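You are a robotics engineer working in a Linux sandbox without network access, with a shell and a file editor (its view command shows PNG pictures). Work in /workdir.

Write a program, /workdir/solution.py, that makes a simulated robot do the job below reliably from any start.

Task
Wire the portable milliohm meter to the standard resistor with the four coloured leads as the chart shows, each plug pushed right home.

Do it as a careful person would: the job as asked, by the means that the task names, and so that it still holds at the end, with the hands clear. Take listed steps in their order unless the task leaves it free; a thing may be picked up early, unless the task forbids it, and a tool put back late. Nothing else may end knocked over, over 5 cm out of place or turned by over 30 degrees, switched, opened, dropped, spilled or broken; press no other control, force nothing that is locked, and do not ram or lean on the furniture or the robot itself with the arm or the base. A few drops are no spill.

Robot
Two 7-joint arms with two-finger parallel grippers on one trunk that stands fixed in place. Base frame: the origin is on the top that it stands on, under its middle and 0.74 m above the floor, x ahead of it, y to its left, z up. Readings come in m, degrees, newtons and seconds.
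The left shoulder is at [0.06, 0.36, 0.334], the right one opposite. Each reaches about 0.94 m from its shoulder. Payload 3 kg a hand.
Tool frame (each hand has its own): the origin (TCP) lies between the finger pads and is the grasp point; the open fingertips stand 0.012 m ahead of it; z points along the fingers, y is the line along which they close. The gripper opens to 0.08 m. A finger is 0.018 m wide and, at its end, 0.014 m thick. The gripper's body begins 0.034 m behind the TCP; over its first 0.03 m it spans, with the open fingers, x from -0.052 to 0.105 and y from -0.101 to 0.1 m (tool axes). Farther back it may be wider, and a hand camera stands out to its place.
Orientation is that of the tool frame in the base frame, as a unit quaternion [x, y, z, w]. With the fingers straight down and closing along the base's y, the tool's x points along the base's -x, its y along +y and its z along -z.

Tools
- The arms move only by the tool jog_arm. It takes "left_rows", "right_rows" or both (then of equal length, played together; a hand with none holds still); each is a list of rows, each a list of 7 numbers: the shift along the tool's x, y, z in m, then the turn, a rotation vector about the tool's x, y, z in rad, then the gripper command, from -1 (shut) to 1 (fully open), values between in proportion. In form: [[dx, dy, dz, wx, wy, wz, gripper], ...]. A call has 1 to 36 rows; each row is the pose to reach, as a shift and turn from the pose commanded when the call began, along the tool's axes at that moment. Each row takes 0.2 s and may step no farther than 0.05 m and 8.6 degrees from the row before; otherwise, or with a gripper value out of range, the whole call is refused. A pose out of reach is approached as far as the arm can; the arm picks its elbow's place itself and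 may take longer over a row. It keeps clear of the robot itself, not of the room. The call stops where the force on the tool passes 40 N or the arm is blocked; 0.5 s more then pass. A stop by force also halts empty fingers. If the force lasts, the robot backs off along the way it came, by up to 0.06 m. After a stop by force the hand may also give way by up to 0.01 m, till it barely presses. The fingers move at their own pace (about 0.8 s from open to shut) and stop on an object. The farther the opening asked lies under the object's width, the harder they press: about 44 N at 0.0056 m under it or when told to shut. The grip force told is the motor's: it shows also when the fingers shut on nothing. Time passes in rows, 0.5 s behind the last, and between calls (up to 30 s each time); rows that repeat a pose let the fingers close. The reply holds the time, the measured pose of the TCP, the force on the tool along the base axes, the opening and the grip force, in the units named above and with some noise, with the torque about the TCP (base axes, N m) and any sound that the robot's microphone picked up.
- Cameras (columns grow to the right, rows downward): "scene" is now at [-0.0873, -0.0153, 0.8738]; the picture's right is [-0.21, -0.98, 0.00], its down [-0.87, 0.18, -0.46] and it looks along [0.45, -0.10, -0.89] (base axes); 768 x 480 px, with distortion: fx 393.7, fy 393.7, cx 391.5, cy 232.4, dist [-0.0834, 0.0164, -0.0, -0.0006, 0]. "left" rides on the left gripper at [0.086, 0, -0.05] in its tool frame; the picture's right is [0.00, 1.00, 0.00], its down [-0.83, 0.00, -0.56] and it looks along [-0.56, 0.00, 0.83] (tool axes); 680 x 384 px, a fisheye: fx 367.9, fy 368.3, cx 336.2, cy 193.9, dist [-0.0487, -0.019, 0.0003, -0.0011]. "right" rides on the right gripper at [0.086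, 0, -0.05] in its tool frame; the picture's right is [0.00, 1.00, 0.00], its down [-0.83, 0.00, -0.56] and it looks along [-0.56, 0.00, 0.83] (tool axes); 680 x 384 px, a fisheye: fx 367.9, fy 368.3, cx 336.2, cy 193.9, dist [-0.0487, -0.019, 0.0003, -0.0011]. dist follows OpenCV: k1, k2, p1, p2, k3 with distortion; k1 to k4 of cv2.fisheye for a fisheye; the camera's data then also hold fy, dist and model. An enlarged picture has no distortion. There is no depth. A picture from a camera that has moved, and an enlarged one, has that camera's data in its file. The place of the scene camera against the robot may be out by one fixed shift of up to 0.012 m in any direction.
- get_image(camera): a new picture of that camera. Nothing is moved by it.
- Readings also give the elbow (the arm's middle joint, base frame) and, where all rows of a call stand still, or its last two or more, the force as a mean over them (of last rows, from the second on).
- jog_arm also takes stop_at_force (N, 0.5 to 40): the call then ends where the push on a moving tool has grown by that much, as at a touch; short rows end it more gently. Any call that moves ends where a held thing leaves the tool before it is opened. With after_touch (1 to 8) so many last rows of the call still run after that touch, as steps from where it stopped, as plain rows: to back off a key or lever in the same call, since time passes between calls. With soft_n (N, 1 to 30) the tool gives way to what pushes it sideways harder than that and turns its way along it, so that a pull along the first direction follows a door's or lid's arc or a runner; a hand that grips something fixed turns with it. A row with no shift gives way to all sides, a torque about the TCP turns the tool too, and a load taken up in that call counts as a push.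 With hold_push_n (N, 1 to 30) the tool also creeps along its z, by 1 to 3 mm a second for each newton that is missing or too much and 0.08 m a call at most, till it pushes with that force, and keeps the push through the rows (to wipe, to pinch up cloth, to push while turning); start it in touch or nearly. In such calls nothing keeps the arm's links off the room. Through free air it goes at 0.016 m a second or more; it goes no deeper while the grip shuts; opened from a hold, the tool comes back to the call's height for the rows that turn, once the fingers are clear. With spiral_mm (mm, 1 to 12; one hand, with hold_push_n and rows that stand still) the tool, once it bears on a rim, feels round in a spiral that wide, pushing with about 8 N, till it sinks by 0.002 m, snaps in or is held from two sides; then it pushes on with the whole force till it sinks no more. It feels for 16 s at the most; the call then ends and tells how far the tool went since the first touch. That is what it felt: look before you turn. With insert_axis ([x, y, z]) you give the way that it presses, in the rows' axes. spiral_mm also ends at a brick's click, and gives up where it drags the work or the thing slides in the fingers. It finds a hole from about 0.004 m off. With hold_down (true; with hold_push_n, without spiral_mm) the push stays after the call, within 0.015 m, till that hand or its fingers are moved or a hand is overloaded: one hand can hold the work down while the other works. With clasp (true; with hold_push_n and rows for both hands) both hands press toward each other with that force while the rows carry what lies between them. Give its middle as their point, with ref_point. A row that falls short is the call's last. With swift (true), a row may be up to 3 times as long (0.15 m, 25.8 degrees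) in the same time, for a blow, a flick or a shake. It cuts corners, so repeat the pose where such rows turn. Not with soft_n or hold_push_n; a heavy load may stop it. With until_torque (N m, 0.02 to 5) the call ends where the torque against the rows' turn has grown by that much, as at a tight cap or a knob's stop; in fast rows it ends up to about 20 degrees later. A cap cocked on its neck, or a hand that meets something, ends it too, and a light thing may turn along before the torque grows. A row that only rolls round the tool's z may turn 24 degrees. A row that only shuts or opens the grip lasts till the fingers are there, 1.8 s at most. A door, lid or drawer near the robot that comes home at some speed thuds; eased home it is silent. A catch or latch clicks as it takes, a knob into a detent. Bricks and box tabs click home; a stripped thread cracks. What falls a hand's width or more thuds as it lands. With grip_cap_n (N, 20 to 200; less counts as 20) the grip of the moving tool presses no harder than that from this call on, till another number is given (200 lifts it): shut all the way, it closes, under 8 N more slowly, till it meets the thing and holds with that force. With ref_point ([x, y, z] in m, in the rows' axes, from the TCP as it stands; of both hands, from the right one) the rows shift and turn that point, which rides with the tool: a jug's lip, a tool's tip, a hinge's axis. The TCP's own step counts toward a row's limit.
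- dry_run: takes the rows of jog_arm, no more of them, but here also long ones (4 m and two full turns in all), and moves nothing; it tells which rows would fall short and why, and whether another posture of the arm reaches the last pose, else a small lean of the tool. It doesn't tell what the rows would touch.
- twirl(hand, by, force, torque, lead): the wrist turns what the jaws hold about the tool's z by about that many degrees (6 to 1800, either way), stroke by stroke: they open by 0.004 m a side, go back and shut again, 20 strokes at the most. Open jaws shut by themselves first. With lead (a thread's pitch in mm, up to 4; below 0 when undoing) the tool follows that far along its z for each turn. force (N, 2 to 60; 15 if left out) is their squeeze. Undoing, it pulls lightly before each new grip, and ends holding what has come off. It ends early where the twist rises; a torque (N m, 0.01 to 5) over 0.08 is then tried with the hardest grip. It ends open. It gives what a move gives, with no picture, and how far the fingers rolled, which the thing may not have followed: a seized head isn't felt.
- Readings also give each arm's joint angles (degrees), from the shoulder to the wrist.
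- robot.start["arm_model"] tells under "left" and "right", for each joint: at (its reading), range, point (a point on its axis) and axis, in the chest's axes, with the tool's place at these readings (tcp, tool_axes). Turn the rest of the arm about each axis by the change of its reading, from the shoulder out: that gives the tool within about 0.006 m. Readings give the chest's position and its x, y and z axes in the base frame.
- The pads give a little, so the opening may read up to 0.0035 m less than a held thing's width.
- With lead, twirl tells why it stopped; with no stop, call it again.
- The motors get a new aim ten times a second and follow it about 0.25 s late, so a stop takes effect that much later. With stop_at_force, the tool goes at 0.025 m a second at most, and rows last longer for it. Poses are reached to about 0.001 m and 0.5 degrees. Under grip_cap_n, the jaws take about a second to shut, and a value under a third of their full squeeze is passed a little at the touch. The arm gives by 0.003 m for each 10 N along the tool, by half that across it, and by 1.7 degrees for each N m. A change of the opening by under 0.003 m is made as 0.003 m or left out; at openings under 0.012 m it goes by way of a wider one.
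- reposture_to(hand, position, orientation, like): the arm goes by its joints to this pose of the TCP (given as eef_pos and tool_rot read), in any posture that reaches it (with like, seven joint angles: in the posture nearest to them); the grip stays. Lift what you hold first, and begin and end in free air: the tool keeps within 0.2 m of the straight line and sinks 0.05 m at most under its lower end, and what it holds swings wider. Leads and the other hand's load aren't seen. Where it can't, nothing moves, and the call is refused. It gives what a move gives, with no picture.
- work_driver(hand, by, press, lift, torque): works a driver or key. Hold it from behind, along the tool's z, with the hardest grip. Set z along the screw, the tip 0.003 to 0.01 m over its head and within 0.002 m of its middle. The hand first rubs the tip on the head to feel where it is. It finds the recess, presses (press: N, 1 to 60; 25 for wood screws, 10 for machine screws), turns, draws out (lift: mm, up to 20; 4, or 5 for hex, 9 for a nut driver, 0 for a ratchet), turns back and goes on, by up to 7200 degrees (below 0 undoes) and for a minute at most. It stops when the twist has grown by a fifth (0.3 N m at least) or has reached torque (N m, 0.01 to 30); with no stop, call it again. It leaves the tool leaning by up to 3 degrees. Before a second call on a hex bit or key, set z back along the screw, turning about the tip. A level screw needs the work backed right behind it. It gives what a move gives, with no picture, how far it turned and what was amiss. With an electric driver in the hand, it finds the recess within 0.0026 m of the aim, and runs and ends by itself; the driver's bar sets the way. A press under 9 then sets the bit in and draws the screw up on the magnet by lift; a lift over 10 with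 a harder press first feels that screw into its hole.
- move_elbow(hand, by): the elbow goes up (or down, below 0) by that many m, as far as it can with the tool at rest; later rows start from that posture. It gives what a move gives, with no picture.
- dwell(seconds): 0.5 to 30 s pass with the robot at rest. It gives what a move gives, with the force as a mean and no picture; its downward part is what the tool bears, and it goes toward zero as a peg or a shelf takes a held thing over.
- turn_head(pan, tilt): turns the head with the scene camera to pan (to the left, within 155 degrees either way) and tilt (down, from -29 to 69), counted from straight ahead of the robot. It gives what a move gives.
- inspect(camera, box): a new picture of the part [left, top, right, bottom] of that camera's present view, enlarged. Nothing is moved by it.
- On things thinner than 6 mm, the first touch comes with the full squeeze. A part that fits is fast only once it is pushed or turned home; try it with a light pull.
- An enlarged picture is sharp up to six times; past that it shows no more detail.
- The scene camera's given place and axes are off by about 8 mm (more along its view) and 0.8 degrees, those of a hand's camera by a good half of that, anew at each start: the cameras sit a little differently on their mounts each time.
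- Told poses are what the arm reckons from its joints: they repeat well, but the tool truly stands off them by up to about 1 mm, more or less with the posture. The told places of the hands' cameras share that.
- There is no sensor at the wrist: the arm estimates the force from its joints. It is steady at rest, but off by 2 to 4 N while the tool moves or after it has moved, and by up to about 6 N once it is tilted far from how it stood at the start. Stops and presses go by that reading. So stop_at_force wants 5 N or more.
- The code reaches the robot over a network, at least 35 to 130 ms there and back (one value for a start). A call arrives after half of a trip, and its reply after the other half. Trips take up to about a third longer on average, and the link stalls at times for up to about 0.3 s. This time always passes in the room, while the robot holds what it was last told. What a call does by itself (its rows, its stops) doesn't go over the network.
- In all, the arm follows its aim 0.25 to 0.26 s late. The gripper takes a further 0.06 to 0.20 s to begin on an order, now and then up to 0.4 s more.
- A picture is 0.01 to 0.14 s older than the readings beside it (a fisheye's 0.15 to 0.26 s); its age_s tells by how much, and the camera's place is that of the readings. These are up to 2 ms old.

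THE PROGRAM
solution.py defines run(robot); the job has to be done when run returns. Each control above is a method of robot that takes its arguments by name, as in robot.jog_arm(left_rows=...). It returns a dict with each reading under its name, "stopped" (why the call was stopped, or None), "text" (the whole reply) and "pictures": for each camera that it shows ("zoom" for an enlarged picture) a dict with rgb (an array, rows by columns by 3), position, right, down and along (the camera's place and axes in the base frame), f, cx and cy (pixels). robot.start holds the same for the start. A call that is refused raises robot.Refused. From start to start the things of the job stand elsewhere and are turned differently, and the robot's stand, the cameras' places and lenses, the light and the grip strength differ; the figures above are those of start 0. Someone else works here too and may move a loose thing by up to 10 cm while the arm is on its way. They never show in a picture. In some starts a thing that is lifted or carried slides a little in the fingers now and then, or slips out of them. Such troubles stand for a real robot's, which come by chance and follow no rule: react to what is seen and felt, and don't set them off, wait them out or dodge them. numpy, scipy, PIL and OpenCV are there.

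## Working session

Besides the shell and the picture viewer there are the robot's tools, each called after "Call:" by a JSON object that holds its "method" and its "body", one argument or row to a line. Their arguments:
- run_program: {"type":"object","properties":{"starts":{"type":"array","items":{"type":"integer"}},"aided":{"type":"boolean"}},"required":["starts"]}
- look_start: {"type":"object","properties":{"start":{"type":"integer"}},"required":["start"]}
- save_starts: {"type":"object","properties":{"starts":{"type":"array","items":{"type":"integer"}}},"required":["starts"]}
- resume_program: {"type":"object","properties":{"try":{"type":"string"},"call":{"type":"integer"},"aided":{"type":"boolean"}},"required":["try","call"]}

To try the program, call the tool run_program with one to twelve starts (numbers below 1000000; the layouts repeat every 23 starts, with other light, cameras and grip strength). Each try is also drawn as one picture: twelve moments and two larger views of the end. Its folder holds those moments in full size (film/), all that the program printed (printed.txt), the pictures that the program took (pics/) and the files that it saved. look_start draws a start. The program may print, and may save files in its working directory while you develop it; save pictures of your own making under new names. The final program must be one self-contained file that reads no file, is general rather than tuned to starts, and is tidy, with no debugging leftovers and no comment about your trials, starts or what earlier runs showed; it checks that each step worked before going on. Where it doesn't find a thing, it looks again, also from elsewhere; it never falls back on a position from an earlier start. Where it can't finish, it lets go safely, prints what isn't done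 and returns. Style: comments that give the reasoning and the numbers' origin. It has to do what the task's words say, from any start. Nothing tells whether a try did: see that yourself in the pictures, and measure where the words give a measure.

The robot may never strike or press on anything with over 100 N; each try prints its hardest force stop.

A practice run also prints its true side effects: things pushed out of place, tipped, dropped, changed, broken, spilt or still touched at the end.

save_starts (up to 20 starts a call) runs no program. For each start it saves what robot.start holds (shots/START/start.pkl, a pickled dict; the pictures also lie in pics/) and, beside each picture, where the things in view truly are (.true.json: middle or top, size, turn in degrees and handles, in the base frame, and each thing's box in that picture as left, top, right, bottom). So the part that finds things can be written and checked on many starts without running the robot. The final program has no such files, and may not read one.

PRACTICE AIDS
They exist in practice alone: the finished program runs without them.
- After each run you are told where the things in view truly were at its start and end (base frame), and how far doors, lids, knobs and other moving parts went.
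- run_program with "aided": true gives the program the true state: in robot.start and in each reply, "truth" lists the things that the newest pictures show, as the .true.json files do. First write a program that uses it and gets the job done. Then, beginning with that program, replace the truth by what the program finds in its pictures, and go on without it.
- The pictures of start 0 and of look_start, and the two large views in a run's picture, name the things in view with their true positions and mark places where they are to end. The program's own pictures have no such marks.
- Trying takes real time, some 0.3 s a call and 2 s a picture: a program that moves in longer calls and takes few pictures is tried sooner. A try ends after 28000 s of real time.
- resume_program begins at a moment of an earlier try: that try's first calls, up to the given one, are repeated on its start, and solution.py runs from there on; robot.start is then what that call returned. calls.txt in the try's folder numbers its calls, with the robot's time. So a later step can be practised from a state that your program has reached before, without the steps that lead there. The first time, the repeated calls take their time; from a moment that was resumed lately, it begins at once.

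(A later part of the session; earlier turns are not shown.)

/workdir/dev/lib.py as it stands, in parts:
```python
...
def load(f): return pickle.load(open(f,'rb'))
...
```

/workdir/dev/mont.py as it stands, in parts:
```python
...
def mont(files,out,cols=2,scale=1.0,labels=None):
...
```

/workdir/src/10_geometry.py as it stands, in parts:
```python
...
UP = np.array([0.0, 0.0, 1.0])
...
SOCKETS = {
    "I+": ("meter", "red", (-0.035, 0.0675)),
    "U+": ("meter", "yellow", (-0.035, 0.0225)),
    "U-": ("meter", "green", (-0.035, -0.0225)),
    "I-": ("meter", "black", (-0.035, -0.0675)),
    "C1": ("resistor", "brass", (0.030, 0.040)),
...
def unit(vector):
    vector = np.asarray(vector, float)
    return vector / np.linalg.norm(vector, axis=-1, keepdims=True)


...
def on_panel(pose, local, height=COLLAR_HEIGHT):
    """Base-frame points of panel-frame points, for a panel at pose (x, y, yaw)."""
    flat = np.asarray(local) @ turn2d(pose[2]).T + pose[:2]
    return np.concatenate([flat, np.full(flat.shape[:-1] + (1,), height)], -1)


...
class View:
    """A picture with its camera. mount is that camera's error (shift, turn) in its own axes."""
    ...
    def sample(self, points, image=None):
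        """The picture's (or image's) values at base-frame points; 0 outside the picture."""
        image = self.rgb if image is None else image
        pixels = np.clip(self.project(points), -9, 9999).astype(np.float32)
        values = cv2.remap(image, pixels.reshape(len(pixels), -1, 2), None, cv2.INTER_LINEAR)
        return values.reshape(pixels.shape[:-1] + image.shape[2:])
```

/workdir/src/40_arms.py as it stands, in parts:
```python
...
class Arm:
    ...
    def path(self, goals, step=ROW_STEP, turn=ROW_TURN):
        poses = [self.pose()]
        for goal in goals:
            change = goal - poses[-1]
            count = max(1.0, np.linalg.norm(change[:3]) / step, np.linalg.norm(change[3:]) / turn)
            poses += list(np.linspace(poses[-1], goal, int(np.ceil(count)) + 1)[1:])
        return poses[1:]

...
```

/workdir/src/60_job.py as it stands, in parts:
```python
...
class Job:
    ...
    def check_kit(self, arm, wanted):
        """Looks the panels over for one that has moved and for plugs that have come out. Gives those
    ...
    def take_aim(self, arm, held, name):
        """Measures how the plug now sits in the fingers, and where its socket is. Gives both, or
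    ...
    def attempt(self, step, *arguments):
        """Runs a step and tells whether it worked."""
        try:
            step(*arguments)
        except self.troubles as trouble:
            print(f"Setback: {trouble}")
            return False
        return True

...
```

```bash
cd /workdir && cat dev/lib.py dev/sum.sh dev/t13.py dev/t14.py dev/t17.py dev/t18.py; ls dev; ls runs | tail -30
```

```text
import glob,pickle,time,sys,os
for f in sorted(glob.glob('/workdir/src/[0-9]*.py')): exec(compile(open(f).read(),f,'exec'))
np.set_printoptions(precision=4,suppress=True,linewidth=200)
def load(f): return pickle.load(open(f,'rb'))
from mont import mont
def true_plugs(truth):
    out=[]
    for t in truth:
        if 'banana' in t['name']:
            a=heading(t['yaw']-90.0); out.append((t['name'].split()[0],np.array(t['centre'])-0.008*a,a,t))
    return out
def loadx(f):
    f=f[:-4]; d=load(f+'.pkl'); d['pic']['rgb']=cv2.imread(f+'.png')[:,:,::-1].copy(); d['view']=View(d['pic'],d['mount']); return d
def tplugs(truth, colour=None):
    out = []
    for t in truth or []:
        if 'banana' in t['name'] and (colour is None or t['name'].startswith(colour)):
            tl = np.radians(t['tilt']); a = heading(t['yaw'] - 90.0) * np.sin(tl) - UP * np.cos(tl)
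            p = Plug(t['name'].split()[0], np.array(t['centre']) - 0.008 * a, level_axes(a), 1.0); p.t = t; out.append(p)
    return out
#!/bin/bash
# usage: sum.sh NNN  -> one line per plug
cd /workdir
for d in runs/$1_start*; do echo "--- $d"; grep "=====\|^SEEN\|^LEFT\|^Setb\|^NO \|^REFUSED\|^Traceback\|Error\|^Not done\|^WALL\|^TOW\|^SWEEP\|^MOVED\|^OUT" $d/printed.txt | sed -E 's/array//g; s/ +/ /g; s/[()]//g; s/\x27//g; s/\[ /[/g; s/ \]/]/g' | uniq | tr '\n' ';' | sed 's/=====/\n/g' | cut -c1-${2:-420}; echo; done
from lib import *
E=[];t0=time.time();n=0
for r in sorted(glob.glob(sys.argv[1])):
    fs=sorted(glob.glob(r+'/x*survey.png'))
    for k in range(0,len(fs)-2,3):
        D=[loadx(f) for f in fs[k:k+3]]; V=[d['view'] for d in D]; n+=1
        v=V[0]; mid=v.origin-v.axes[:,2]*v.origin[2]/v.axes[2,2]-[0.05,0,0]
        T=[]
        for d in D:
            for t in tplugs(d['truth']):
                if not any(np.linalg.norm(np.subtract(t.t['centre'],u.t['centre']))<0.006 for u in T): T.append(t)
        found=set()
        for c in CHART:
            for p in locate_plugs(V,c,mid,(0.27,0.33)):
                cen=p.middle+0.008*p.axis
                t=min([t for t in T if t.colour==c],key=lambda t:np.linalg.norm(t.t['centre']-cen),default=None)
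                if t is not None and np.linalg.norm(t.t['centre']-cen)<0.010: E.append([*(cen-t.t['centre'])*1000,p.score]); found.add(id(t))
                else: print('FALSE',fs[k],c,p.middle.round(3),round(yaw_of(-p.axis)),'%.2f'%p.score,t and (t.t['centre'],t.t['tilt']))
        for t in T:
            if id(t) not in found and t.t['tilt']>10 and abs(t.middle[1]-mid[1])<0.33: print('MISS',fs[k],t.colour,t.t['centre'],t.t['tilt'])
E=np.array(E); print(len(E),E.mean(0),E.std(0),np.abs(E).max(0),np.percentile(E[:,3],[0,5,20,50]),(time.time()-t0)/n)
from lib import *
ims=[]
for r,ks in (('0',(0,2)),('4',(0,4)),('9',(1,3)),('10',(4,)),('13',(2,)),('6',(2,))):
    fs=sorted(glob.glob('../runs/012_start'+r+'/x*survey.png'))
    for k in ks:
        D=[loadx(f) for f in fs[3*k:3*k+3]]; V=[d['view'] for d in D]
        v=V[0]; mid=v.origin-v.axes[:,2]*v.origin[2]/v.axes[2,2]-[0.05,0,0]
        im=v.rgb[:,:,::-1].astype(np.uint8).copy(); t0=time.time()
        for c,col in zip(CHART,((255,0,255),(0,128,255),(0,255,0),(255,255,255))):
            for p in locate_cords(V,c,mid,(0.27,0.33)):
                a,b=v.project([p.middle+0.012*p.axes[:,1],p.middle-0.012*p.axes[:,1]]).round().astype(int); cv2.line(im,tuple(map(int,a)),tuple(map(int,b)),col,1+(p.score>0.6))
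        ims.append(im); print(time.time()-t0)
mont(ims,'/tmp/m.png',3,0.8)
from lib import *
import re
ims=[];labels=[]
for run in sorted(glob.glob(sys.argv[1])):
    lines=open(run+'/printed.txt').read().split('\n'); pic=None
    for i,l in enumerate(lines):
        if l.startswith(('OPTION','TOW')): opt=l; pic=None
        if 'look_closely' in l and 'insp' in l: pic=l.split()[-1]; T=lines[i+1]
        if l.startswith('Setback') and ('in the way' in l or 'did not close' in l or 'where it was' in l):
            js=[x for x in lines[i-3:i] if 'take/jog' in x]
            info=[(re.search(r'(\S+)\] F',x)[1],re.search(r' w (\S+)',x)[1]) for x in js]
            print(len(ims) if pic else '-',run[-7:],pic,opt,l[9:30],info,T[6:] if pic else '')
            if pic: ims.append(cv2.imread(run+'/'+pic+'.png')); labels.append('%d %s %s'%(len(ims)-1,run[-7:],pic[:4]))
mont(ims,'/tmp/m.png',5,0.42,labels)
from lib import *
out=[]
for f in sorted(glob.glob('../runs/01[23]*/x*look_closely.pkl')):
    d=load(f); side=f.split('_')[-3]; st=d['state']; P=np.array(st[side+'_eef_pos']); A=Rotation.from_quat(st[side+'_tool_rot']).as_matrix()
    base=np.array([0.06,0.36 if side=='left' else -0.36,0.334]); J=P-0.207*A[:,2]-base; q=st[side+'_joint angles']
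    out.append((A[:,2]@heading(yaw_of(J)),A[:,2]@heading(yaw_of(P-base)),np.hypot(*J[:2]),np.degrees(np.arccos(-A[2,2])),np.round(q)))
for o in sorted(out,key=lambda o:o[0])[-28:]: print('%.2f %.2f r %.2f tilt %.0f'%o[:4],o[4])
print(load('../shots/0/start.pkl')['arm_model']['left']['range'])
base0.py
cam0.py
e1.py
e2.py
e3.py
e4.py
e5.py
e6.py
e7.py
e8.py
kin0.py
lib.py
mk.sh
mont.py
mounts8.pkl
sum.sh
t1.py
t10.py
t11.py
t12.py
t13.py
t14.py
t15.py
t16.py
t17.py
t18.py
t2.py
t3.py
t4.py
t5.py
t6.py
t7.py
t8.py
t9.py
wrap.py
011_start5
011_start6
011_start9
012_start0
012_start10
012_start13
012_start4
012_start5
012_start6
012_start7
012_start9
013_start0
013_start10
013_start13
013_start17
013_start19
013_start2
013_start21
013_start3
013_start4
013_start5
013_start7
013_start9
014_start4
015_start19
016_start4
017_start19
018_start0
019_start13
020_start21
```

```bash
cd /workdir && cat dev/e8.py; cat dev/mont.py; ls runs/018_start0 runs/018_start0/pics runs/020_start21/pics; cat runs/018_start0/printed.txt | cut -c1-250 | head -50
```

```text
def run(robot):
    readings=dict(robot.start)
    print(list(readings))
    robot.start['arm_model']={'left':{'point':[[0.06,0.36,0]]},'right':{'point':[[0.06,-0.36,0]]}}
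    a=Arm(robot,readings,'left'); b=Arm(robot,readings,'right'); a.opening=0
    obs=pose_with(CAMERA_PLACE,np.array([0.28,-0.45,0.23]),-90,95)
    try:
        r=robot.reposture_to(hand='right',position=list(map(float,obs[:3])),orientation=list(map(float,Rotation.from_matrix(tool_axes(obs)).as_quat())),like=[-40,20,0,130,0,100,30]); print(r['text']); readings.update(r)
    except robot.Refused as e: print('REFUSED',e); b.move(obs)
    print(b.pose(),obs)
    for i in range(3):
        v=b.look(); p=b.reading('eef_pos'); R=Rotation.from_quat(b.reading('tool_rot')).as_matrix()
        print(p,b.reading('tool_rot'),v.picture['position'],((v.picture['position']-p)@R*1000).round(1),v.picture['along']@R)
        readings.update(robot.dwell(seconds=0.5))
    tip=np.array([0.0216,0,0.0393]); sock=np.array([0.2822,0.0222,0.0684])
    for d in (15,10,7):
        over=pose_with(tip,sock+[0,0,0.006],-180,-42+d)
        if d==15:
            a.move(shifted(over,[0,0,0.04])); b.look(sock+[0,0,0.07],0.05); a.look()
        a.move(over,step=0.01); a.move(over)
        for i in range(2):
            v=a.look(); p=a.reading('eef_pos'); R=Rotation.from_quat(a.reading('tool_rot')).as_matrix()
            print(p,a.reading('tool_rot'),v.picture['position'],((v.picture['position']-p)@R*1000).round(1),v.picture['along']@R)
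            readings.update(robot.dwell(seconds=0.5))
        home=shifted(over,[0,0,-0.0224])
        a.feel(home,7,step=0.003)
        left=a.pose()[2]-home[2]; print('LEFT',d,left*1000)
        axis=[float(x) for x in -UP@tool_axes(over)]
        a.jog(np.zeros((2,6)),hold_push_n=12,spiral_mm=3,insert_axis=axis)
        left=a.pose()[2]-home[2]; print('LEFT',left*1000)
        b.look(sock+[0,0,0.02],0.05); show('yellow'); show('meter')
        if d<15:
          for i in range(2):
            a.jog(np.zeros((6,6)),hold_push_n=18 if d==10 else 30,insert_axis=axis)
            left=a.pose()[2]-home[2]; print('LEFT',left*1000, a.reading('wrist_torque'))
          b.look(sock+[0,0,0.02],0.05); show('yellow'); show('meter')
        if d>7: a.jog(a.rows(a.path([shifted(a.pose(),[0,0,0.025])],0.005)))
import sys,cv2,numpy as np
def mont(files,out,cols=2,scale=1.0,labels=None):
    ims=[cv2.imread(f) if isinstance(f,str) else f for f in files]
    ims=[cv2.resize(i,None,fx=scale,fy=scale,interpolation=cv2.INTER_AREA if scale<1 else cv2.INTER_CUBIC) for i in ims]
    h=max(i.shape[0] for i in ims);w=max(i.shape[1] for i in ims)
    rows=(len(ims)+cols-1)//cols
    M=np.zeros((rows*h,cols*w,3),np.uint8)
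    for k,i in enumerate(ims):
        r,c=divmod(k,cols)
        M[r*h:r*h+i.shape[0],c*w:c*w+i.shape[1]]=i
        l=labels[k] if labels else (files[k][-40:] if isinstance(files[k],str) else str(k))
        cv2.putText(M,l,(c*w+3,r*h+14),0,0.45,(0,255,255),1)
    cv2.imwrite(out,M)
if __name__=='__main__':
    mont(sys.argv[4:],sys.argv[1],int(sys.argv[2]),float(sys.argv[3]))
runs/018_start0:
calls.txt
film
film.png
pics
printed.txt
solution.py

runs/018_start0/pics:
391_left.json
391_left.png
392_right.json
392_right.png
393_left.json
393_left.png
394_right.json
394_right.png
398_left.json
398_left.png
399_right.json
399_right.png
401_left.json
401_left.png
402_right.json
402_right.png
404_left.json
404_left.png
405_right.json
405_right.png
407_left.json
407_left.png
408_right.json
408_right.png
411_left.json
411_left.png
412_right.json
412_right.png
414_zoom.json
414_zoom.png

runs/020_start21/pics:
330_left.json
330_left.png
331_right.json
331_right.png
332_left.json
332_left.png
333_right.json
333_right.png
337_left.json
337_left.png
338_right.json
338_right.png
340_left.json
340_left.png
341_right.json
341_right.png
344_left.json
344_left.png
345_right.json
345_right.png
347_left.json
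347_left.png
348_right.json
348_right.png
351_left.json
351_left.png
352_right.json
352_right.png
354_zoom.json
354_zoom.png
[('black banana p', [0.283, -0.017, 0.077], -89.0, 1), ('portable milli', [0.317, 0.05, 0.04], -90.0, 0), ('standard resis', [0.317, -0.16, 0.04], -90.0, 0)]
[ 2.91991285e-01 -1.69432462e-02  9.74000000e-02  1.80361651e+02
 -3.20000000e+01] [ 2.89100000e-01 -1.69000000e-02  9.89000000e-02  1.80361806e+02
 -4.36878878e+01]
[('black banana p', [0.282, -0.018, 0.078], -89.0, 1), ('portable milli', [0.317, 0.05, 0.04], -90.0, 0), ('standard resis', [0.317, -0.16, 0.04], -90.0, 0)]
[0.2929, -0.0174, 0.089] [-5.6, -3.1, 22.8] 0.0112 [] None
[('black banana p', [0.283, -0.017, 0.075], -89.0, 0), ('portable milli', [0.318, 0.05, 0.04], -90.0, 0), ('standard resis', [0.317, -0.16, 0.04], -90.0, 0)]
[0.293, -0.0173, 0.089] [-7.0, -2.8, 26.3] 0.0112 [] None
[('black banana p', [0.283, -0.017, 0.075], -89.0, 0), ('portable milli', [0.318, 0.05, 0.04], -90.0, 0), ('standard resis', [0.318, -0.16, 0.04], -90.0, 0)]
[0.293, -0.0173, 0.089] [-6.2, -2.7, 26.2] 0.0112 [] None
[('black banana p', [0.283, -0.017, 0.075], -90.0, 0), ('portable milli', [0.318, 0.05, 0.04], -90.0, 0), ('standard resis', [0.318, -0.16, 0.04], -90.0, 0)]
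[('black banana p', [0.283, -0.017, 0.075], -90.0, 0), ('portable milli', [0.318, 0.05, 0.04], -90.0, 0), ('standard resis', [0.318, -0.16, 0.04], -90.0, 0)]
                                                                                                                                                                                                                                                          
```

View /workdir/start0/pics/000_scene.png

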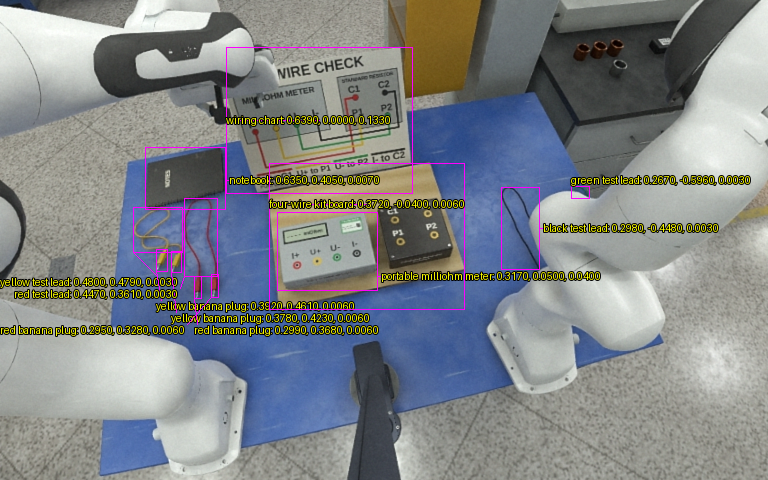

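```bash
cd /workdir && python3 dev/mont.py /tmp/m.png 3 0.7 runs/018_start0/pics/*zoom.png runs/019_start13/pics/*zoom.png runs/020_start21/pics/*zoom.png; cat runs/018_start0/pics/414_zoom.json; tail -45 runs/018_start0/solution.py
```

```text
{"position": [0.4138, -0.0172, 0.1162], "right": [0.0076, -1.0, 0.0027], "down": [-0.4034, -0.0006, 0.915], "along": [-0.915, -0.0081, -0.4034], "f": 1392.5, "cx": 353.9, "cy": 37.5, "age_s": 0.175}            if not colours:
                return
            if not self.attempt(self.connect, colours[0]):
                self.setbacks[colours[0]] += 1
                self.clear_hands()
            if not self.unfinished():
                self.attempt(self.check_kit, self.arms[0], ())


def run(robot):
    job = Job(robot)
    if job.attempt(job.prepare) or job.attempt(job.prepare):
        job.wire()
    for arm in job.arms:
        job.attempt(job.rest, arm)
    for colour in job.unfinished():
        print("Not done: the {} lead does not join {} and {}.".format(colour, *CHART[colour]))

def run(robot):
    readings=dict(robot.start)
    robot.start['arm_model']={'left':{'point':[[0.06,0.36,0]]},'right':{'point':[[0.06,-0.36,0]]}}
    robot.start['pictures']={h:robot.get_image(camera=h)['pictures'][h] for h in ('left','right')}
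    side,oth=('left','right') if readings['left_width']<0.015 else ('right','left')
    a=Arm(robot,readings,side); a.opening=0.0
    def show():
        r=robot.get_image(camera=oth); r2=robot.get_image(camera=side)
        ts=[t for t in r['truth']+r2['truth'] if 'banana' in t['name'] and np.linalg.norm(t['centre']-a.pose()[:3])<0.035]
        print([(t['name'][:14],t['centre'],t['yaw'],t.get('tilt')) for t in ts[:1]+[t for t in r['truth'] if t['name'].startswith(('portable','standard'))]])
        return np.array(ts[0]['centre']) if ts else None
    def say(r): print(r[side+'_eef_pos'],r[side+'_contact_force'],r[side+'_width'],[l for l in r['text'].split('\n') if l.startswith('heard')],r['stopped'])
    c=show(); sock=np.array([c[0],c[1],COLLAR_HEIGHT]); yaw=a.pose()[3]
    a.grip(0.02)
    tip=Grasp(a,0.0,58.0).holding(None).tip
    P=lambda turn: pose_with(tip,sock-0.013*UP,yaw+turn,-32.0)
    print(P(0),a.pose())
    a.move(P(0),step=0.003); a.grip(0.0); show()
    down=(-UP@tool_axes(a.pose())).tolist()
    for k in range(3):
        here=a.pose(); local=(sock-here[:3])@tool_axes(here)
        turns=[0]*5+[7,14,21,14,7,0,-7,-14,-21,-14,-7,0,0,0]
        say(a.jog(a.rows([pose_with(local,sock,here[3]+t,here[4]) for t in turns]),hold_push_n=25,insert_axis=down)); show()
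    a.jog(a.rows([shifted(a.pose(), 0.00021 * max(a.reading("contact_force")[2] - 3.0, 0.0) * UP)]))
    a.grip(0.022); show(); p=a.pose()
    a.move(shifted(p,-0.04*tool_axes(p)[:,2])); a.look(sock+0.02*UP,0.03)
    print(' '*3000)
```

View /tmp/m.png

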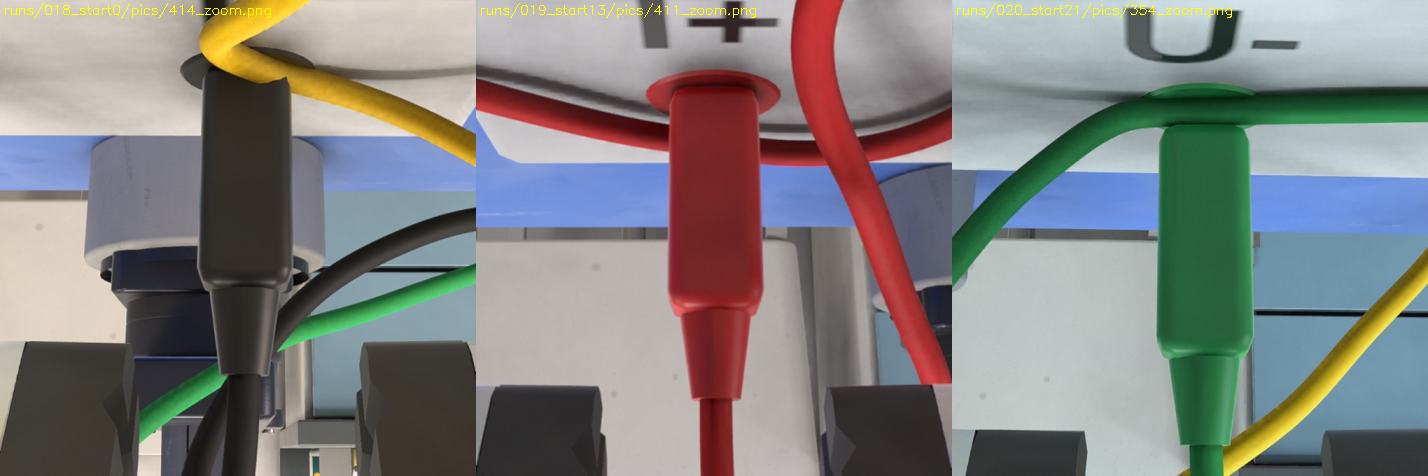

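```bash
cd /workdir && for d in runs/013_start*; do echo "--- $d: $(grep "=====\|^SWEEP\|^NO \|^Setb" $d/printed.txt | cut -c1-26 | sed 's/===== //; s/Setback: /!/' | tr '\n' ';' | cut -c1-600)"; done; cat dev/t16.py
```

```text
--- runs/013_start0: yellow U+ left;yellow P1 left;green P2 right;green U- right;SWEEP I- 2 [  0.3144  -0.0;SWEEP I- 2 [  0.2504  -0.0;SWEEP I- 2 [  0.3144  -0.0;black C2 right;SWEEP I- 2 [  0.3144  -0.0;SWEEP I- 2 [  0.2504  -0.0;SWEEP I- 2 [  0.3144  -0.0;black I- right;red I+ left;red C1 left;
--- runs/013_start10: yellow U+ left;NO SNAP [ 0.6 -0.   1.8];yellow P1 left;!something is in t;green P2 right;green U- right;!the fingers did n;!the fingers did n;black C2 right;black I- right;red I+ left;red C1 left;
--- runs/013_start13: yellow U+ left;!the fingers did n;yellow P1 left;green P2 right;green U- right;black C2 right;black I- right;red I+ left;NO SNAP [ 0.8 -0.2  1.9];NO SNAP [-0.8  0.2 -0.6];!the plug does not;!the fingers did n;red I+ left;!something is in t;!the fingers did n;!something is in t;!the fingers did n;!the fingers did n;!something is in t;
--- runs/013_start17: yellow U+ left;yellow P1 left;green P2 right;NO SNAP [0.3 0.  2.7];green U- right;black C2 right;black I- right;red I+ left;red C1 left;
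--- runs/013_start19: yellow U+ left;!the fingers did n;yellow P1 left;green P2 right;!the fingers did n;green U- right;!the left arm fell;!the left arm fell;!the left arm fell;!the left arm fell;!the left arm fell;!the left arm fell;!the left arm fell;!the left arm fell;!the left arm fell;!the left arm fell;!the left arm fell;!the left arm fell;!the left arm fell;!the left arm fell;!the left arm fell;!the left arm fell;red I+ left;red C1 left;!the left arm fell;
--- runs/013_start2: yellow U+ left;yellow P1 left;green P2 right;green U- right;black C2 right;black I- right;red I+ left;red C1 left;
--- runs/013_start21: yellow U+ left;yellow P1 left;green P2 right;!the right arm sto;green P2 right;green U- right;!the green plug di;green U- right;NO SNAP [ 1.  -0.1  2. ];NO SNAP [ 0.8  0.4 -0.7];!the plug does not;!the fingers did n;green U- right;!the green plug or;green U- right;!something is in t;black C2 right;!the left arm fell;!the left arm fell;!something is in t;!the left arm fell;!the left arm fell;!the right arm sto;!the left arm fell;!the left arm fell;!the fingers did n;!the left arm fell;!the left arm fell;red I+ left;!the left arm stop;red I+ left;!the left arm fell;!the left arm fell;red C1 left
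--- runs/013_start3: yellow U+ left;!the fingers did n;yellow P1 left;green P2 right;green U- right;NO SNAP [0.5 1.2 3. ];black C2 right;black I- right;red I+ left;red C1 left;
--- runs/013_start4: yellow U+ left;yellow P1 left;green P2 right;green U- right;black C2 right;black I- right;red I+ left;red C1 left;!the left arm fell;
--- runs/013_start5: yellow U+ left;!the left arm fell;!the left arm fell;!the left arm fell;!the left arm fell;yellow P1 left;green P2 right;green U- right;!the left arm fell;!the left arm fell;!the left arm fell;!the left arm fell;!the left arm fell;!the left arm fell;!the left arm fell;!the left arm fell;!the left arm fell;!the left arm fell;!the left arm fell;!the left arm fell;!the left arm fell;!the left arm fell;!the left arm fell;!something is in t;red I+ left;red C1 left;
--- runs/013_start7: yellow U+ left;yellow P1 left;green P2 right;!something is in t;green U- right;black C2 right;black I- right;red I+ left;red C1 left;
--- runs/013_start9: yellow U+ left;yellow P1 left;green P2 right;green U- right;black C2 right;black I- right;red I+ left;red C1 left;
from lib import *
import re
for run in sorted(glob.glob(sys.argv[1])):
    lines=open(run+'/printed.txt').read().split('\n'); out=[]
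    for i,l in enumerate(lines):
        if l.startswith('====='): _,colour,name,side=l.split(); ns=0
        if l.startswith('NO SNAP'): ns+=1
        if l.startswith('SEEN'): pitch=l.split()[1]
        if l.startswith('LEFT'):
            left=np.array(l[6:-1].split(),float); z=float(re.search(r'\[\S+, \S+, (\S+)\] F',lines[i-1])[1]); home=z-left[2]/1000
        if l.startswith('HOME z'):
            T=[x for x in lines[i:i+6] if x.startswith('      T')]
            zs=re.findall(r', (0\.0[78]\d)\]',T[0]) if T else []
            out.append('%s p%s %.1f%s%s'%(name,pitch,(float(l.split()[2])-home)*1e3,'*'*ns,'' if set(zs)<={'0.075'} else ' !!'+str(zs)))
    print(run[-7:],' | '.join(out))
```

```bash
cd /workdir && f0=$(ls runs/013_start0/x*check_kit.png); python3 - <<'E'
import glob,sys
sys.path.insert(0,'/workdir/dev')
from mont import mont
fs=[]
for s in (0,2,3,7,9,10,13,17,21):
    a=sorted(glob.glob('/workdir/runs/013_start%d/x*check_kit.png'%s))
    fs.append(a[-2])
mont(fs,'/tmp/m.png',3,0.75)
E
```

```text
(no output)
```

View /tmp/m.png

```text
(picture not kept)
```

```bash
cd /workdir && python3 - <<'E'
import glob,sys,re
sys.path.insert(0,'/workdir/dev')
from mont import mont
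fs=[]
for s,key,nth in ((0,'yellow P1',0),(13,'red I+',0),(21,'green U-',1)):
    d='/workdir/runs/013_start%d/'%s
    L=open(d+'printed.txt').read().split('\n')
    i=[k for k,l in enumerate(L) if l.startswith('===== '+key)][nth]
    out=[]
    for l in L[i+1:]:
        if l.startswith(('=====','HOME','Setb')): break
        m=re.search(r'(x\d+_\w+)$',l)
        if m: out.append(d+m[1]+'.png')
    print([o[-26:] for o in out]); fs+=[out[0],out[1],out[-2],out[-1]]
mont(fs,'/tmp/m.png',4,0.52)
E
```

```text
['rt0/x084_left_take_aim.png', 't0/x085_right_take_aim.png', 't0/x086_right_take_aim.png', 'start0/x088_left_enter.png', 'tart0/x089_right_enter.png']
['t13/x320_left_take_aim.png', '13/x321_right_take_aim.png', '13/x322_right_take_aim.png', 'tart13/x324_left_enter.png', 'art13/x325_right_enter.png']
['21/x266_right_take_aim.png', 't21/x267_left_take_aim.png', 't21/x268_left_take_aim.png', 'art21/x270_right_enter.png', 'tart21/x271_left_enter.png']
```

View /tmp/m.png

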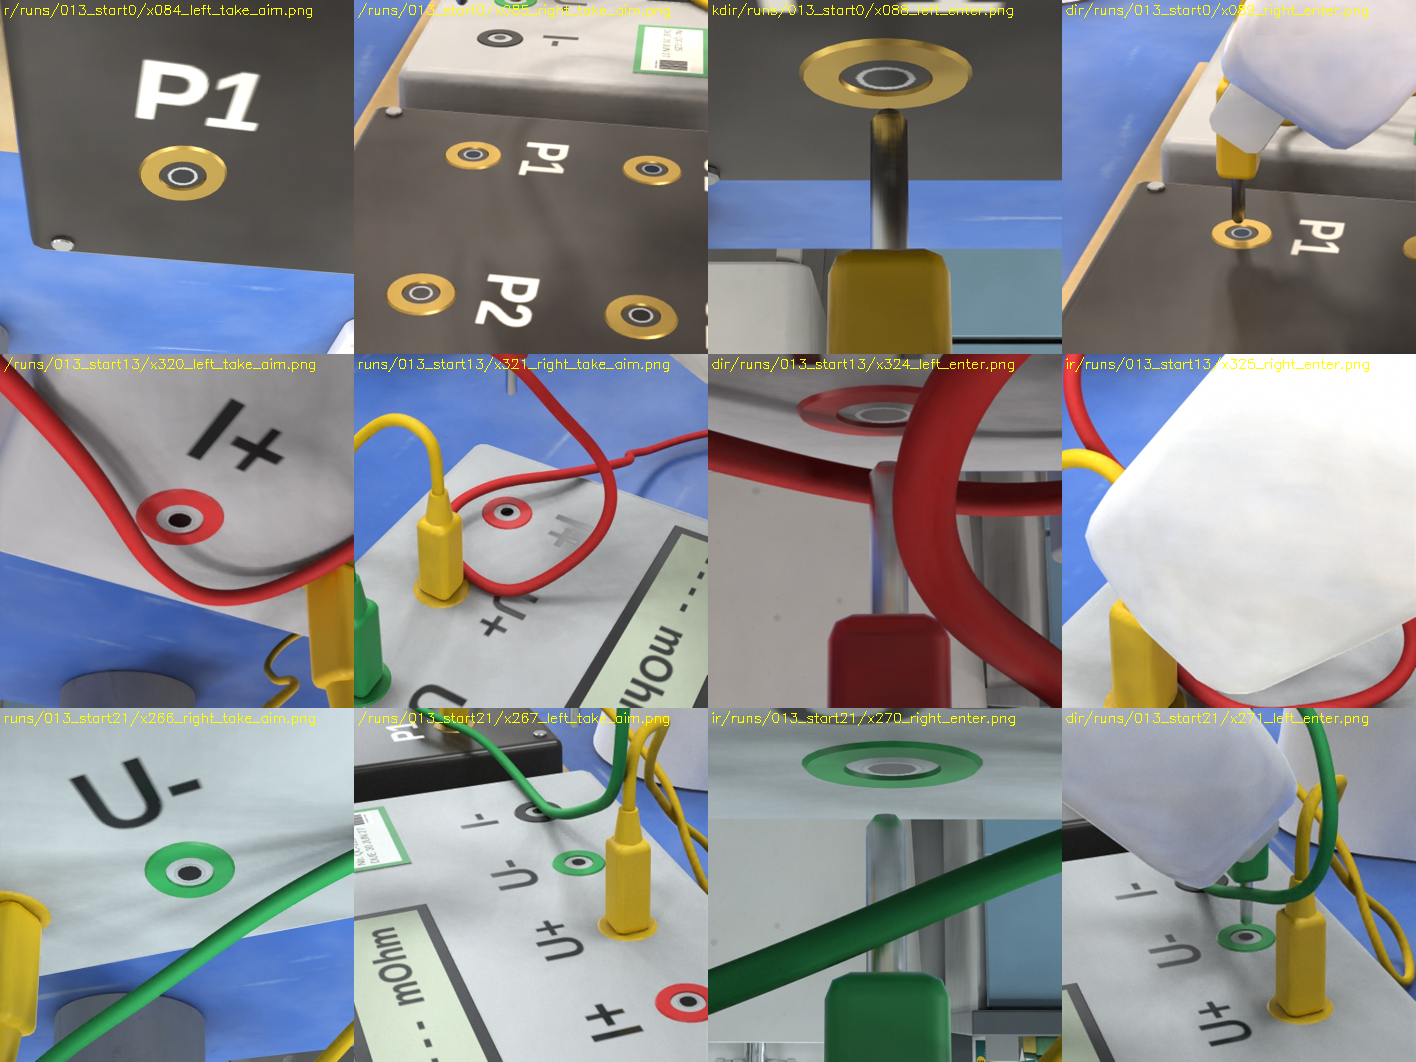

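```bash
cd /workdir && ls runs/013_start0/x*.png | sed -n 22,50p | xargs -n1 basename | tr '\n' ' '; python3 dev/mont.py /tmp/m.png 4 0.5 runs/013_start0/x086*.png $(ls runs/013_start0/x09[0-9]*.png runs/013_start0/x10[0-4]*.png)  $(ls runs/013_start0/x1[3-9]*check_kit.png | head -4); grep -A14 "^#89 " runs/013_start0/printed.txt | cut -c1-200
```

```text
x064_left_check_kit.png x067_left_survey.png x069_left_survey.png x071_left_survey.png x074_left_look_closely.png x084_left_take_aim.png x085_right_take_aim.png x086_right_take_aim.png x088_left_enter.png x089_right_enter.png x097_right_connect.png x101_left_check_kit.png x102_left_check_kit.png x105_left_survey.png x107_left_survey.png x109_left_survey.png x113_right_survey.png x115_right_survey.png x117_right_survey.png x120_right_look_closely.png x130_right_take_aim.png x131_left_take_aim.png x132_left_take_aim.png x134_right_enter.png x135_left_enter.png x142_left_connect.png x146_right_check_kit.png x147_right_check_kit.png x150_right_survey.png #89 enter/insp t=127.6 w=256 x089_right_enter
      T [0.282, 0.072, 0.075] -179 0 | [0.288, -0.121, 0.096] 1 0
#90 enter/jog_ t=130.2 w=264 l 8 {'stop_at_force': 6.0} [0.2973, -0.1209, 0.1084] F [-1.4, -1.4, 0.6] w 0.0109 q [65, 28, -9, 115, 35, 62, -147] ["stopped in row 8 (left hand): the force on the tool c
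LEFT [ 0.3  0.2 11.2]
#91 push_home/jog_ t=132.2 w=270 l 8 {'stop_at_force': 12.0} [0.2972, -0.1209, 0.1029] F [-0.8, -1.5, -0.2] w 0.0109 q [64, 28, -9, 115, 35, 62, -147] ["stopped in row 7 (left hand): the force on the 
#92 press/jog_ t=133.9 w=276 l 6 {'hold_push_n': 30.0} [0.2973, -0.121, 0.0976] F [-6.2, 11.5, 30.9] w 0.0109 q [64, 29, -8, 114, 35, 62, -148] ['heard: snap']
#93 press/jog_ t=135.7 w=279 l 6 {'hold_push_n': 30.0} [0.2974, -0.121, 0.0976] F [-5.5, 7.8, 27.6] w 0.0109 q [64, 29, -8, 114, 35, 62, -148] 
#94 press/jog_ t=136.4 w=281 l 1  [0.2973, -0.121, 0.0976] F [-3.2, 4.1, 16.9] w 0.0109 q [64, 29, -8, 115, 35, 61, -148] 
HOME z 0.0976
#95 let_go/jog_ t=138.0 w=284 l 2  [0.2973, -0.1209, 0.0975] F [1.2, -1.2, 0.3] w 0.022 q [64, 29, -8, 115, 35, 61, -148] 
#96 let_go/jog_ t=139.5 w=286 l 5  [0.3168, -0.1209, 0.2769] F [0.2, -0.9, -0.7] w 0.022 q [61, 14, -8, 109, 27, 80, -138] 
#97 connect/insp t=139.5 w=287 x097_right_connect
      T [0.282, 0.072, 0.075] -179 0 | [0.289, -0.12, 0.075] 0 1
#98 connect/jog_ t=140.7 w=288 r 3  [0.3395, -0.407, 0.2718] F [-2.9, -2.5, 0.3] w 0.08 q [-50, 18, 7, 140, 44, 124, 18] 
#99 rest/repo t=142.7 w=290 r 0  [0.212, -0.6864, 0.3342] F [-0.2, -1.0, 0.1] w 0.08 q [-63, -20, -2, 137, 0, 83, 0] 
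```

View /tmp/m.png

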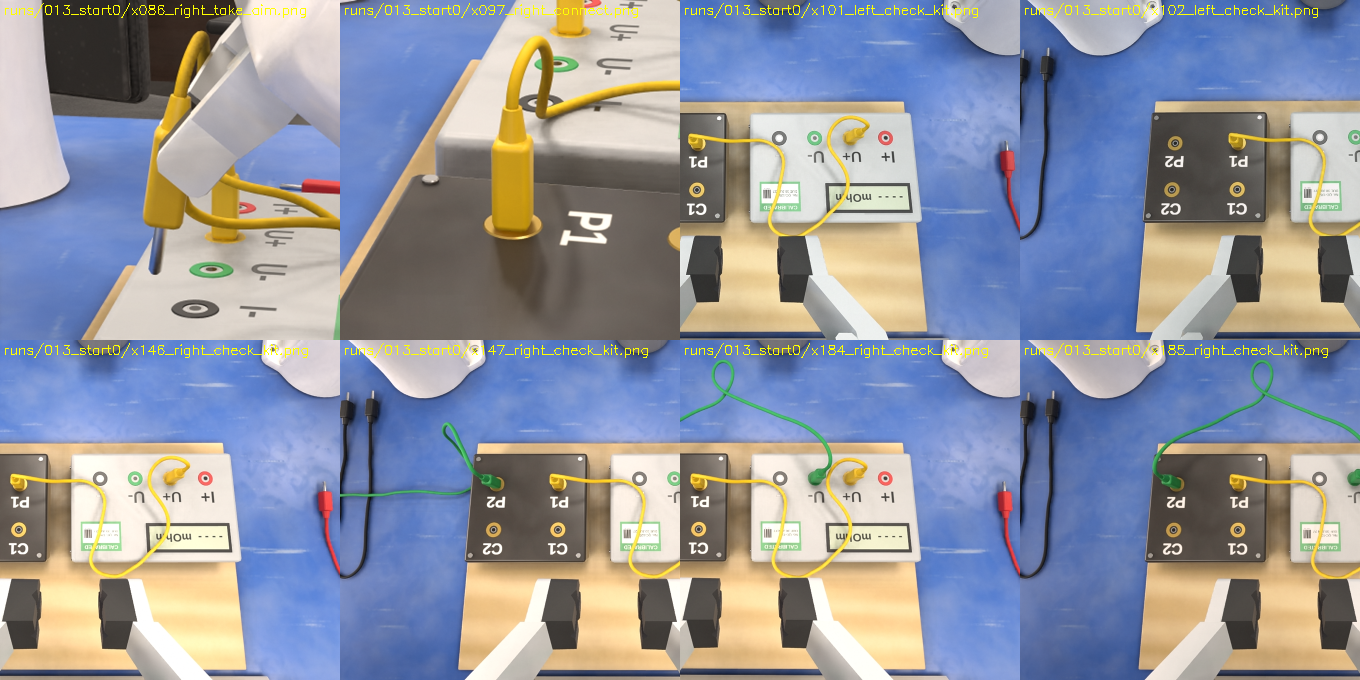

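```bash
cd /workdir/dev && cat > t19.py <<'E'
from lib import *
import json
ims=[]
for run,f,old,name,side in (('018_start0','414','013_start0','I-','right'),('019_start13','411','013_start13','I+','left'),('020_start21','354','013_start21','U-','right')):
    pic=json.load(open('../runs/%s/pics/%s_zoom.json'%(run,f))); pic['rgb']=cv2.imread('../runs/%s/pics/%s_zoom.png'%(run,f))[:,:,::-1].copy()
    d=load(sorted(glob.glob('../runs/%s/x*take_aim.pkl'%old))[0]); v=View(pic,d['mounts'][side]); s=on_panel(d['bench']['panels']['meter'],SOCKETS[name][2])
    toward=unit((v.origin-s)*(1,1,0)); across=np.cross(UP,toward)
    hs=np.arange(0.05,-0.008,-0.0001); ys=np.arange(-0.015,0.015,0.0001)
    im=v.sample(s+hs[:,None,None]*UP+ys[None,:,None]*across+0.003*toward).astype(np.uint8)[:,:,::-1].copy()
    for h in (0,0.03,0.04): r=int(round((0.05-h)/0.0001)); im[r,:60]=255; im[r,-60:]=255
    ims.append(im)
    for h0,rad,w in ((0.04,0.003,0.0028),(0.03,0.0045,0.0042),(0,0.005,0.004)):
        gaps=np.arange(-0.003,0.008,0.0001)
        P=s+(h0+gaps)[:,None,None]*UP+np.linspace(-w,w,15)[:,None]*across+rad*toward
        c=np.linalg.norm(v.sample(P+0.0002*UP)-v.sample(P-0.0002*UP),axis=-1); c=(c/(c+20)).mean(1)
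        pk=[i for i in range(1,len(c)-1) if c[i]>=c[i-1] and c[i]>c[i+1]]; pk.sort(key=lambda i:-c[i])
        print(run,h0,[(round(gaps[i]*1e3,1),round(float(c[i]),2)) for i in pk[:4]])
mont(ims,'/tmp/m.png',3,1.3)
E
python3 t19.py
```

```text
018_start0 0.04 [(np.float64(-0.8), 0.63), (np.float64(4.1), 0.3), (np.float64(4.5), 0.27), (np.float64(5.8), 0.26)]
018_start0 0.03 [(np.float64(-1.2), 0.74), (np.float64(-1.7), 0.62), (np.float64(-0.7), 0.5), (np.float64(7.8), 0.31)]
018_start0 0 [(np.float64(-2.5), 0.61), (np.float64(1.0), 0.53), (np.float64(-1.8), 0.49), (np.float64(2.0), 0.49)]
019_start13 0.04 [(np.float64(7.6), 0.89), (np.float64(-0.9), 0.72), (np.float64(-0.5), 0.54), (np.float64(3.0), 0.14)]
019_start13 0.03 [(np.float64(-1.6), 0.68), (np.float64(-2.1), 0.56), (np.float64(-1.1), 0.52), (np.float64(-2.8), 0.36)]
019_start13 0 [(np.float64(-0.9), 0.61), (np.float64(-2.6), 0.59), (np.float64(0.1), 0.53), (np.float64(-1.5), 0.53)]
020_start21 0.04 [(np.float64(7.8), 0.88), (np.float64(4.4), 0.7), (np.float64(5.0), 0.38), (np.float64(5.2), 0.37)]
020_start21 0.03 [(np.float64(3.8), 0.68), (np.float64(4.2), 0.62), (np.float64(3.3), 0.5), (np.float64(2.6), 0.26)]
020_start21 0 [(np.float64(-2.3), 0.74), (np.float64(3.7), 0.69), (np.float64(3.3), 0.64), (np.float64(-0.5), 0.62)]
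```

View /tmp/m.png

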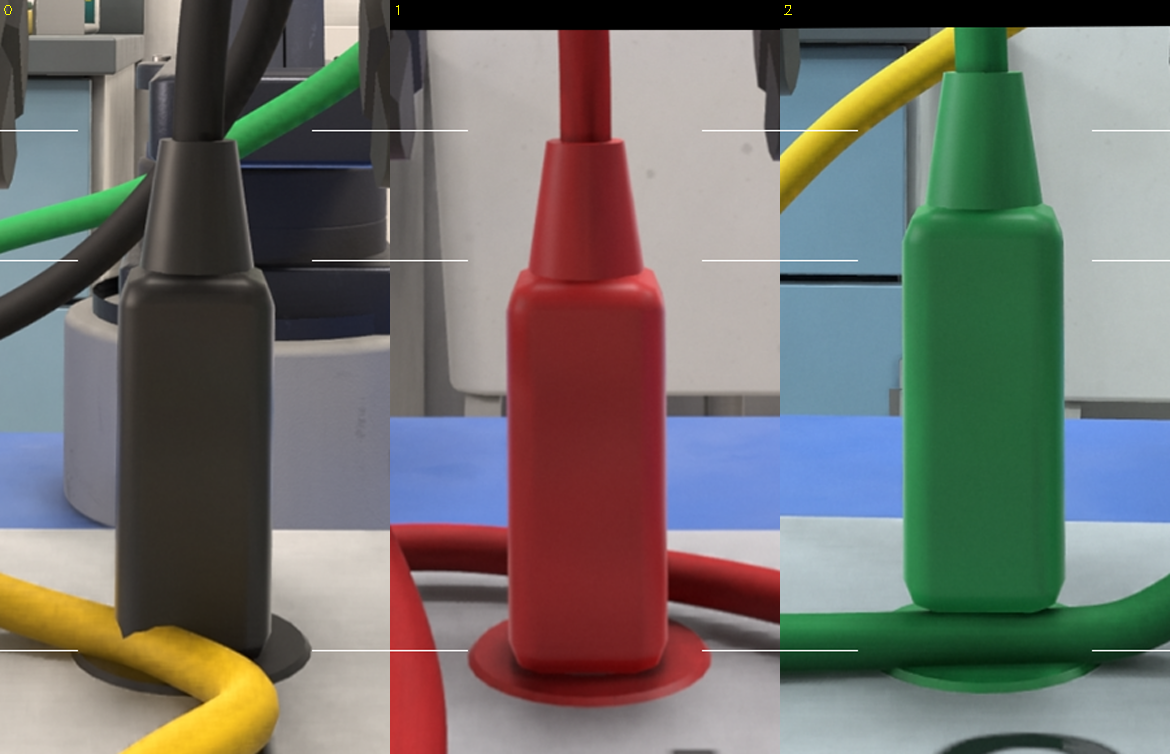

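```bash
cd /workdir && grep -B4 "^Setback: the .* arm stop" runs/013_start21/printed.txt | cut -c1-330; cat dev/t9.py | head -40
```

```text
#121 take/jog_ t=177.0 w=303 r 4 {'stop_at_force': 8.0} [0.1027, -0.6575, 0.0156] F [1.7, -1.5, 1.2] w 0.0245 q [-14, 30, -43, 158, -68, 30, -9] 
#122 take/jog_ t=178.1 w=306 r 2  [0.1026, -0.658, 0.0155] F [1.5, -1.3, 1.2] w 0.0114 q [-14, 30, -43, 158, -68, 30, -9] 
===== green P2 right
#123 connect/jog_ t=179.3 w=309 r 16  [0.1088, -0.6973, 0.1476] F [1.4, -1.4, 1.4] w 0.0 q [-10, -8, -53, 160, -70, 61, -28] ['stopped in row 4 (right hand): the held thing left the tool; the commanded pose is now the measured one']
Setback: the right arm stopped in row 4 (right hand): the held thing left the tool; the commanded pose is now the measured one
--
TOW Cord 20.5 [ 0.496 -0.866  0.006] right 0.0 0.0
#556 approach/jog_ t=781.3 w=2412 r 16  [0.4964, -0.8653, 0.2103] F [1.9, -0.2, -1.2] w 0.0302 q [-12, 36, -44, 97, 28, 59, 24] 
#556 approach/dry_ t=781.3 w=2412 every row is in reach
#557 approach/jog_ t=783.1 w=2419 r 4  [0.4958, -0.8666, 0.0724] F [-0.1, 0.4, 4.0] w 0.0299 q [-18, 49, -36, 97, 38, 47, 19] ['stopped in row 4 (right hand): the force on the tool passed its limit at 140 N (the readings are from after the stop); the commanded pose is now the m']
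Setback: the right arm stopped in row 4 (right hand): the force on the tool passed its limit at 140 N (the readings are from after the stop); the commanded pose is now the measured one
--
#644 take/jog_ t=900.2 w=2963 l 4 {'stop_at_force': 8.0} [0.3249, 0.19, 0.0161] F [-2.0, -1.0, 1.2] w 0.0238 q [2, 24, 11, 152, 65, 48, 8] 
#645 take/jog_ t=901.6 w=2970 l 2  [0.3247, 0.19, 0.0161] F [-2.2, -1.3, 1.4] w 0.0112 q [2, 24, 11, 152, 65, 48, 8] 
===== red I+ left
#646 connect/jog_ t=903.0 w=2978 l 19  [0.3317, 0.1858, 0.1867] F [-2.6, -1.4, -0.2] w 0.0 q [1, -11, 10, 159, 53, 67, 32] ['heard: thud', 'stopped in row 5 (left hand): the held thing left the tool; the commanded pose is now the measured one']
Setback: the left arm stopped in row 5 (left hand): the held thing left the tool; the commanded pose is now the measured one
from lib import *
import json,types
seen=set()
for s in range(23):
    T=[]
    for c in ('scene','left','right'):
        for t in json.load(open(f'/workdir/shots/{s}/pics/000_{c}.true.json'))['things']:
            if not any(u['name']==t['name'] and u['centre']==t['centre'] for u in T): T.append(t)
    b=[t['centre'][:2] for t in T if 'kit board' in t['name']]
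    if not b: print(s,'no board'); continue
    m=np.array([b[0][0]-0.055,b[0][1]+0.09,0])
    job=Job(types.SimpleNamespace(start=load(f'/workdir/shots/{s}/start.pkl'),Refused=KeyError))
    job.bench=B=Bench({'meter':m,'resistor':m+[0,-0.21,0]})
    P=tplugs(T); t0=time.time()
    P=[Plug(p.colour,p.t['centre']-0.008*a,level_axes(a),1.0) for p in P for a in [p.axis*(-1 if p.axis[0]>0 else 1)]]
    out=[]
    for c in CHART:
        o=job.grasp_options([p for p in P if p.colour==c],P)
        out.append(f"{c[0]}:{len(o)} "+(f"{o[0][0]:.1f} {o[0][2].arm.side[0]} {o[0][2].turn:.0f} {o[0][2].tilt:.0f}" if o else 'NONE' if any(p.colour==c for p in P) else '-'))
    print(s,m[:2],' | '.join(out),'%.1f'%(time.time()-t0))
    if tuple(m.round(3)) not in seen and len(sys.argv)>1:
        seen.add(tuple(m.round(3)))
        for c,a,n,tw in (('yellow',0,'P1','U+'),('green',1,'U-','P2'),('black',1,'I-','C2'),('red',0,'C1','I+')):
            arm=job.arms[a]; w=job.other(arm); B.seated={tw}
            way=job.way_to(arm,n,tw,np.array([*B.socket(n),-180*arm.sign,-40]))
            pk=job.parking_places(Plug(c,[0.3,0.4*arm.sign,0],np.eye(3)))
            print('    ',c,[tuple((B.aloft(arm,p)[:3]*100).round().astype(int).tolist()) for p in way],'park',pk[0].middle[:2].round(2),sum(Grasp(job.nearest_arm(p.middle)).is_open(B,p,0.02) for p in pk),'posts',[(int(p[3]),w.is_cramped(p)) for x,y in ((tw,n),(n,tw)) for p in [job.watch_post(w,B.socket(x)+0.085*UP,B.socket(y))]], 'cramped',[arm.is_cramped(np.array([*(B.socket(x)+[0.008,0,0.097]),-180*arm.sign,-40])) for x in (tw,n)])
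h=Grasp(job.arms[0],12).holding('red'); print(h.middle,h.axes,pitch_of(h))
```

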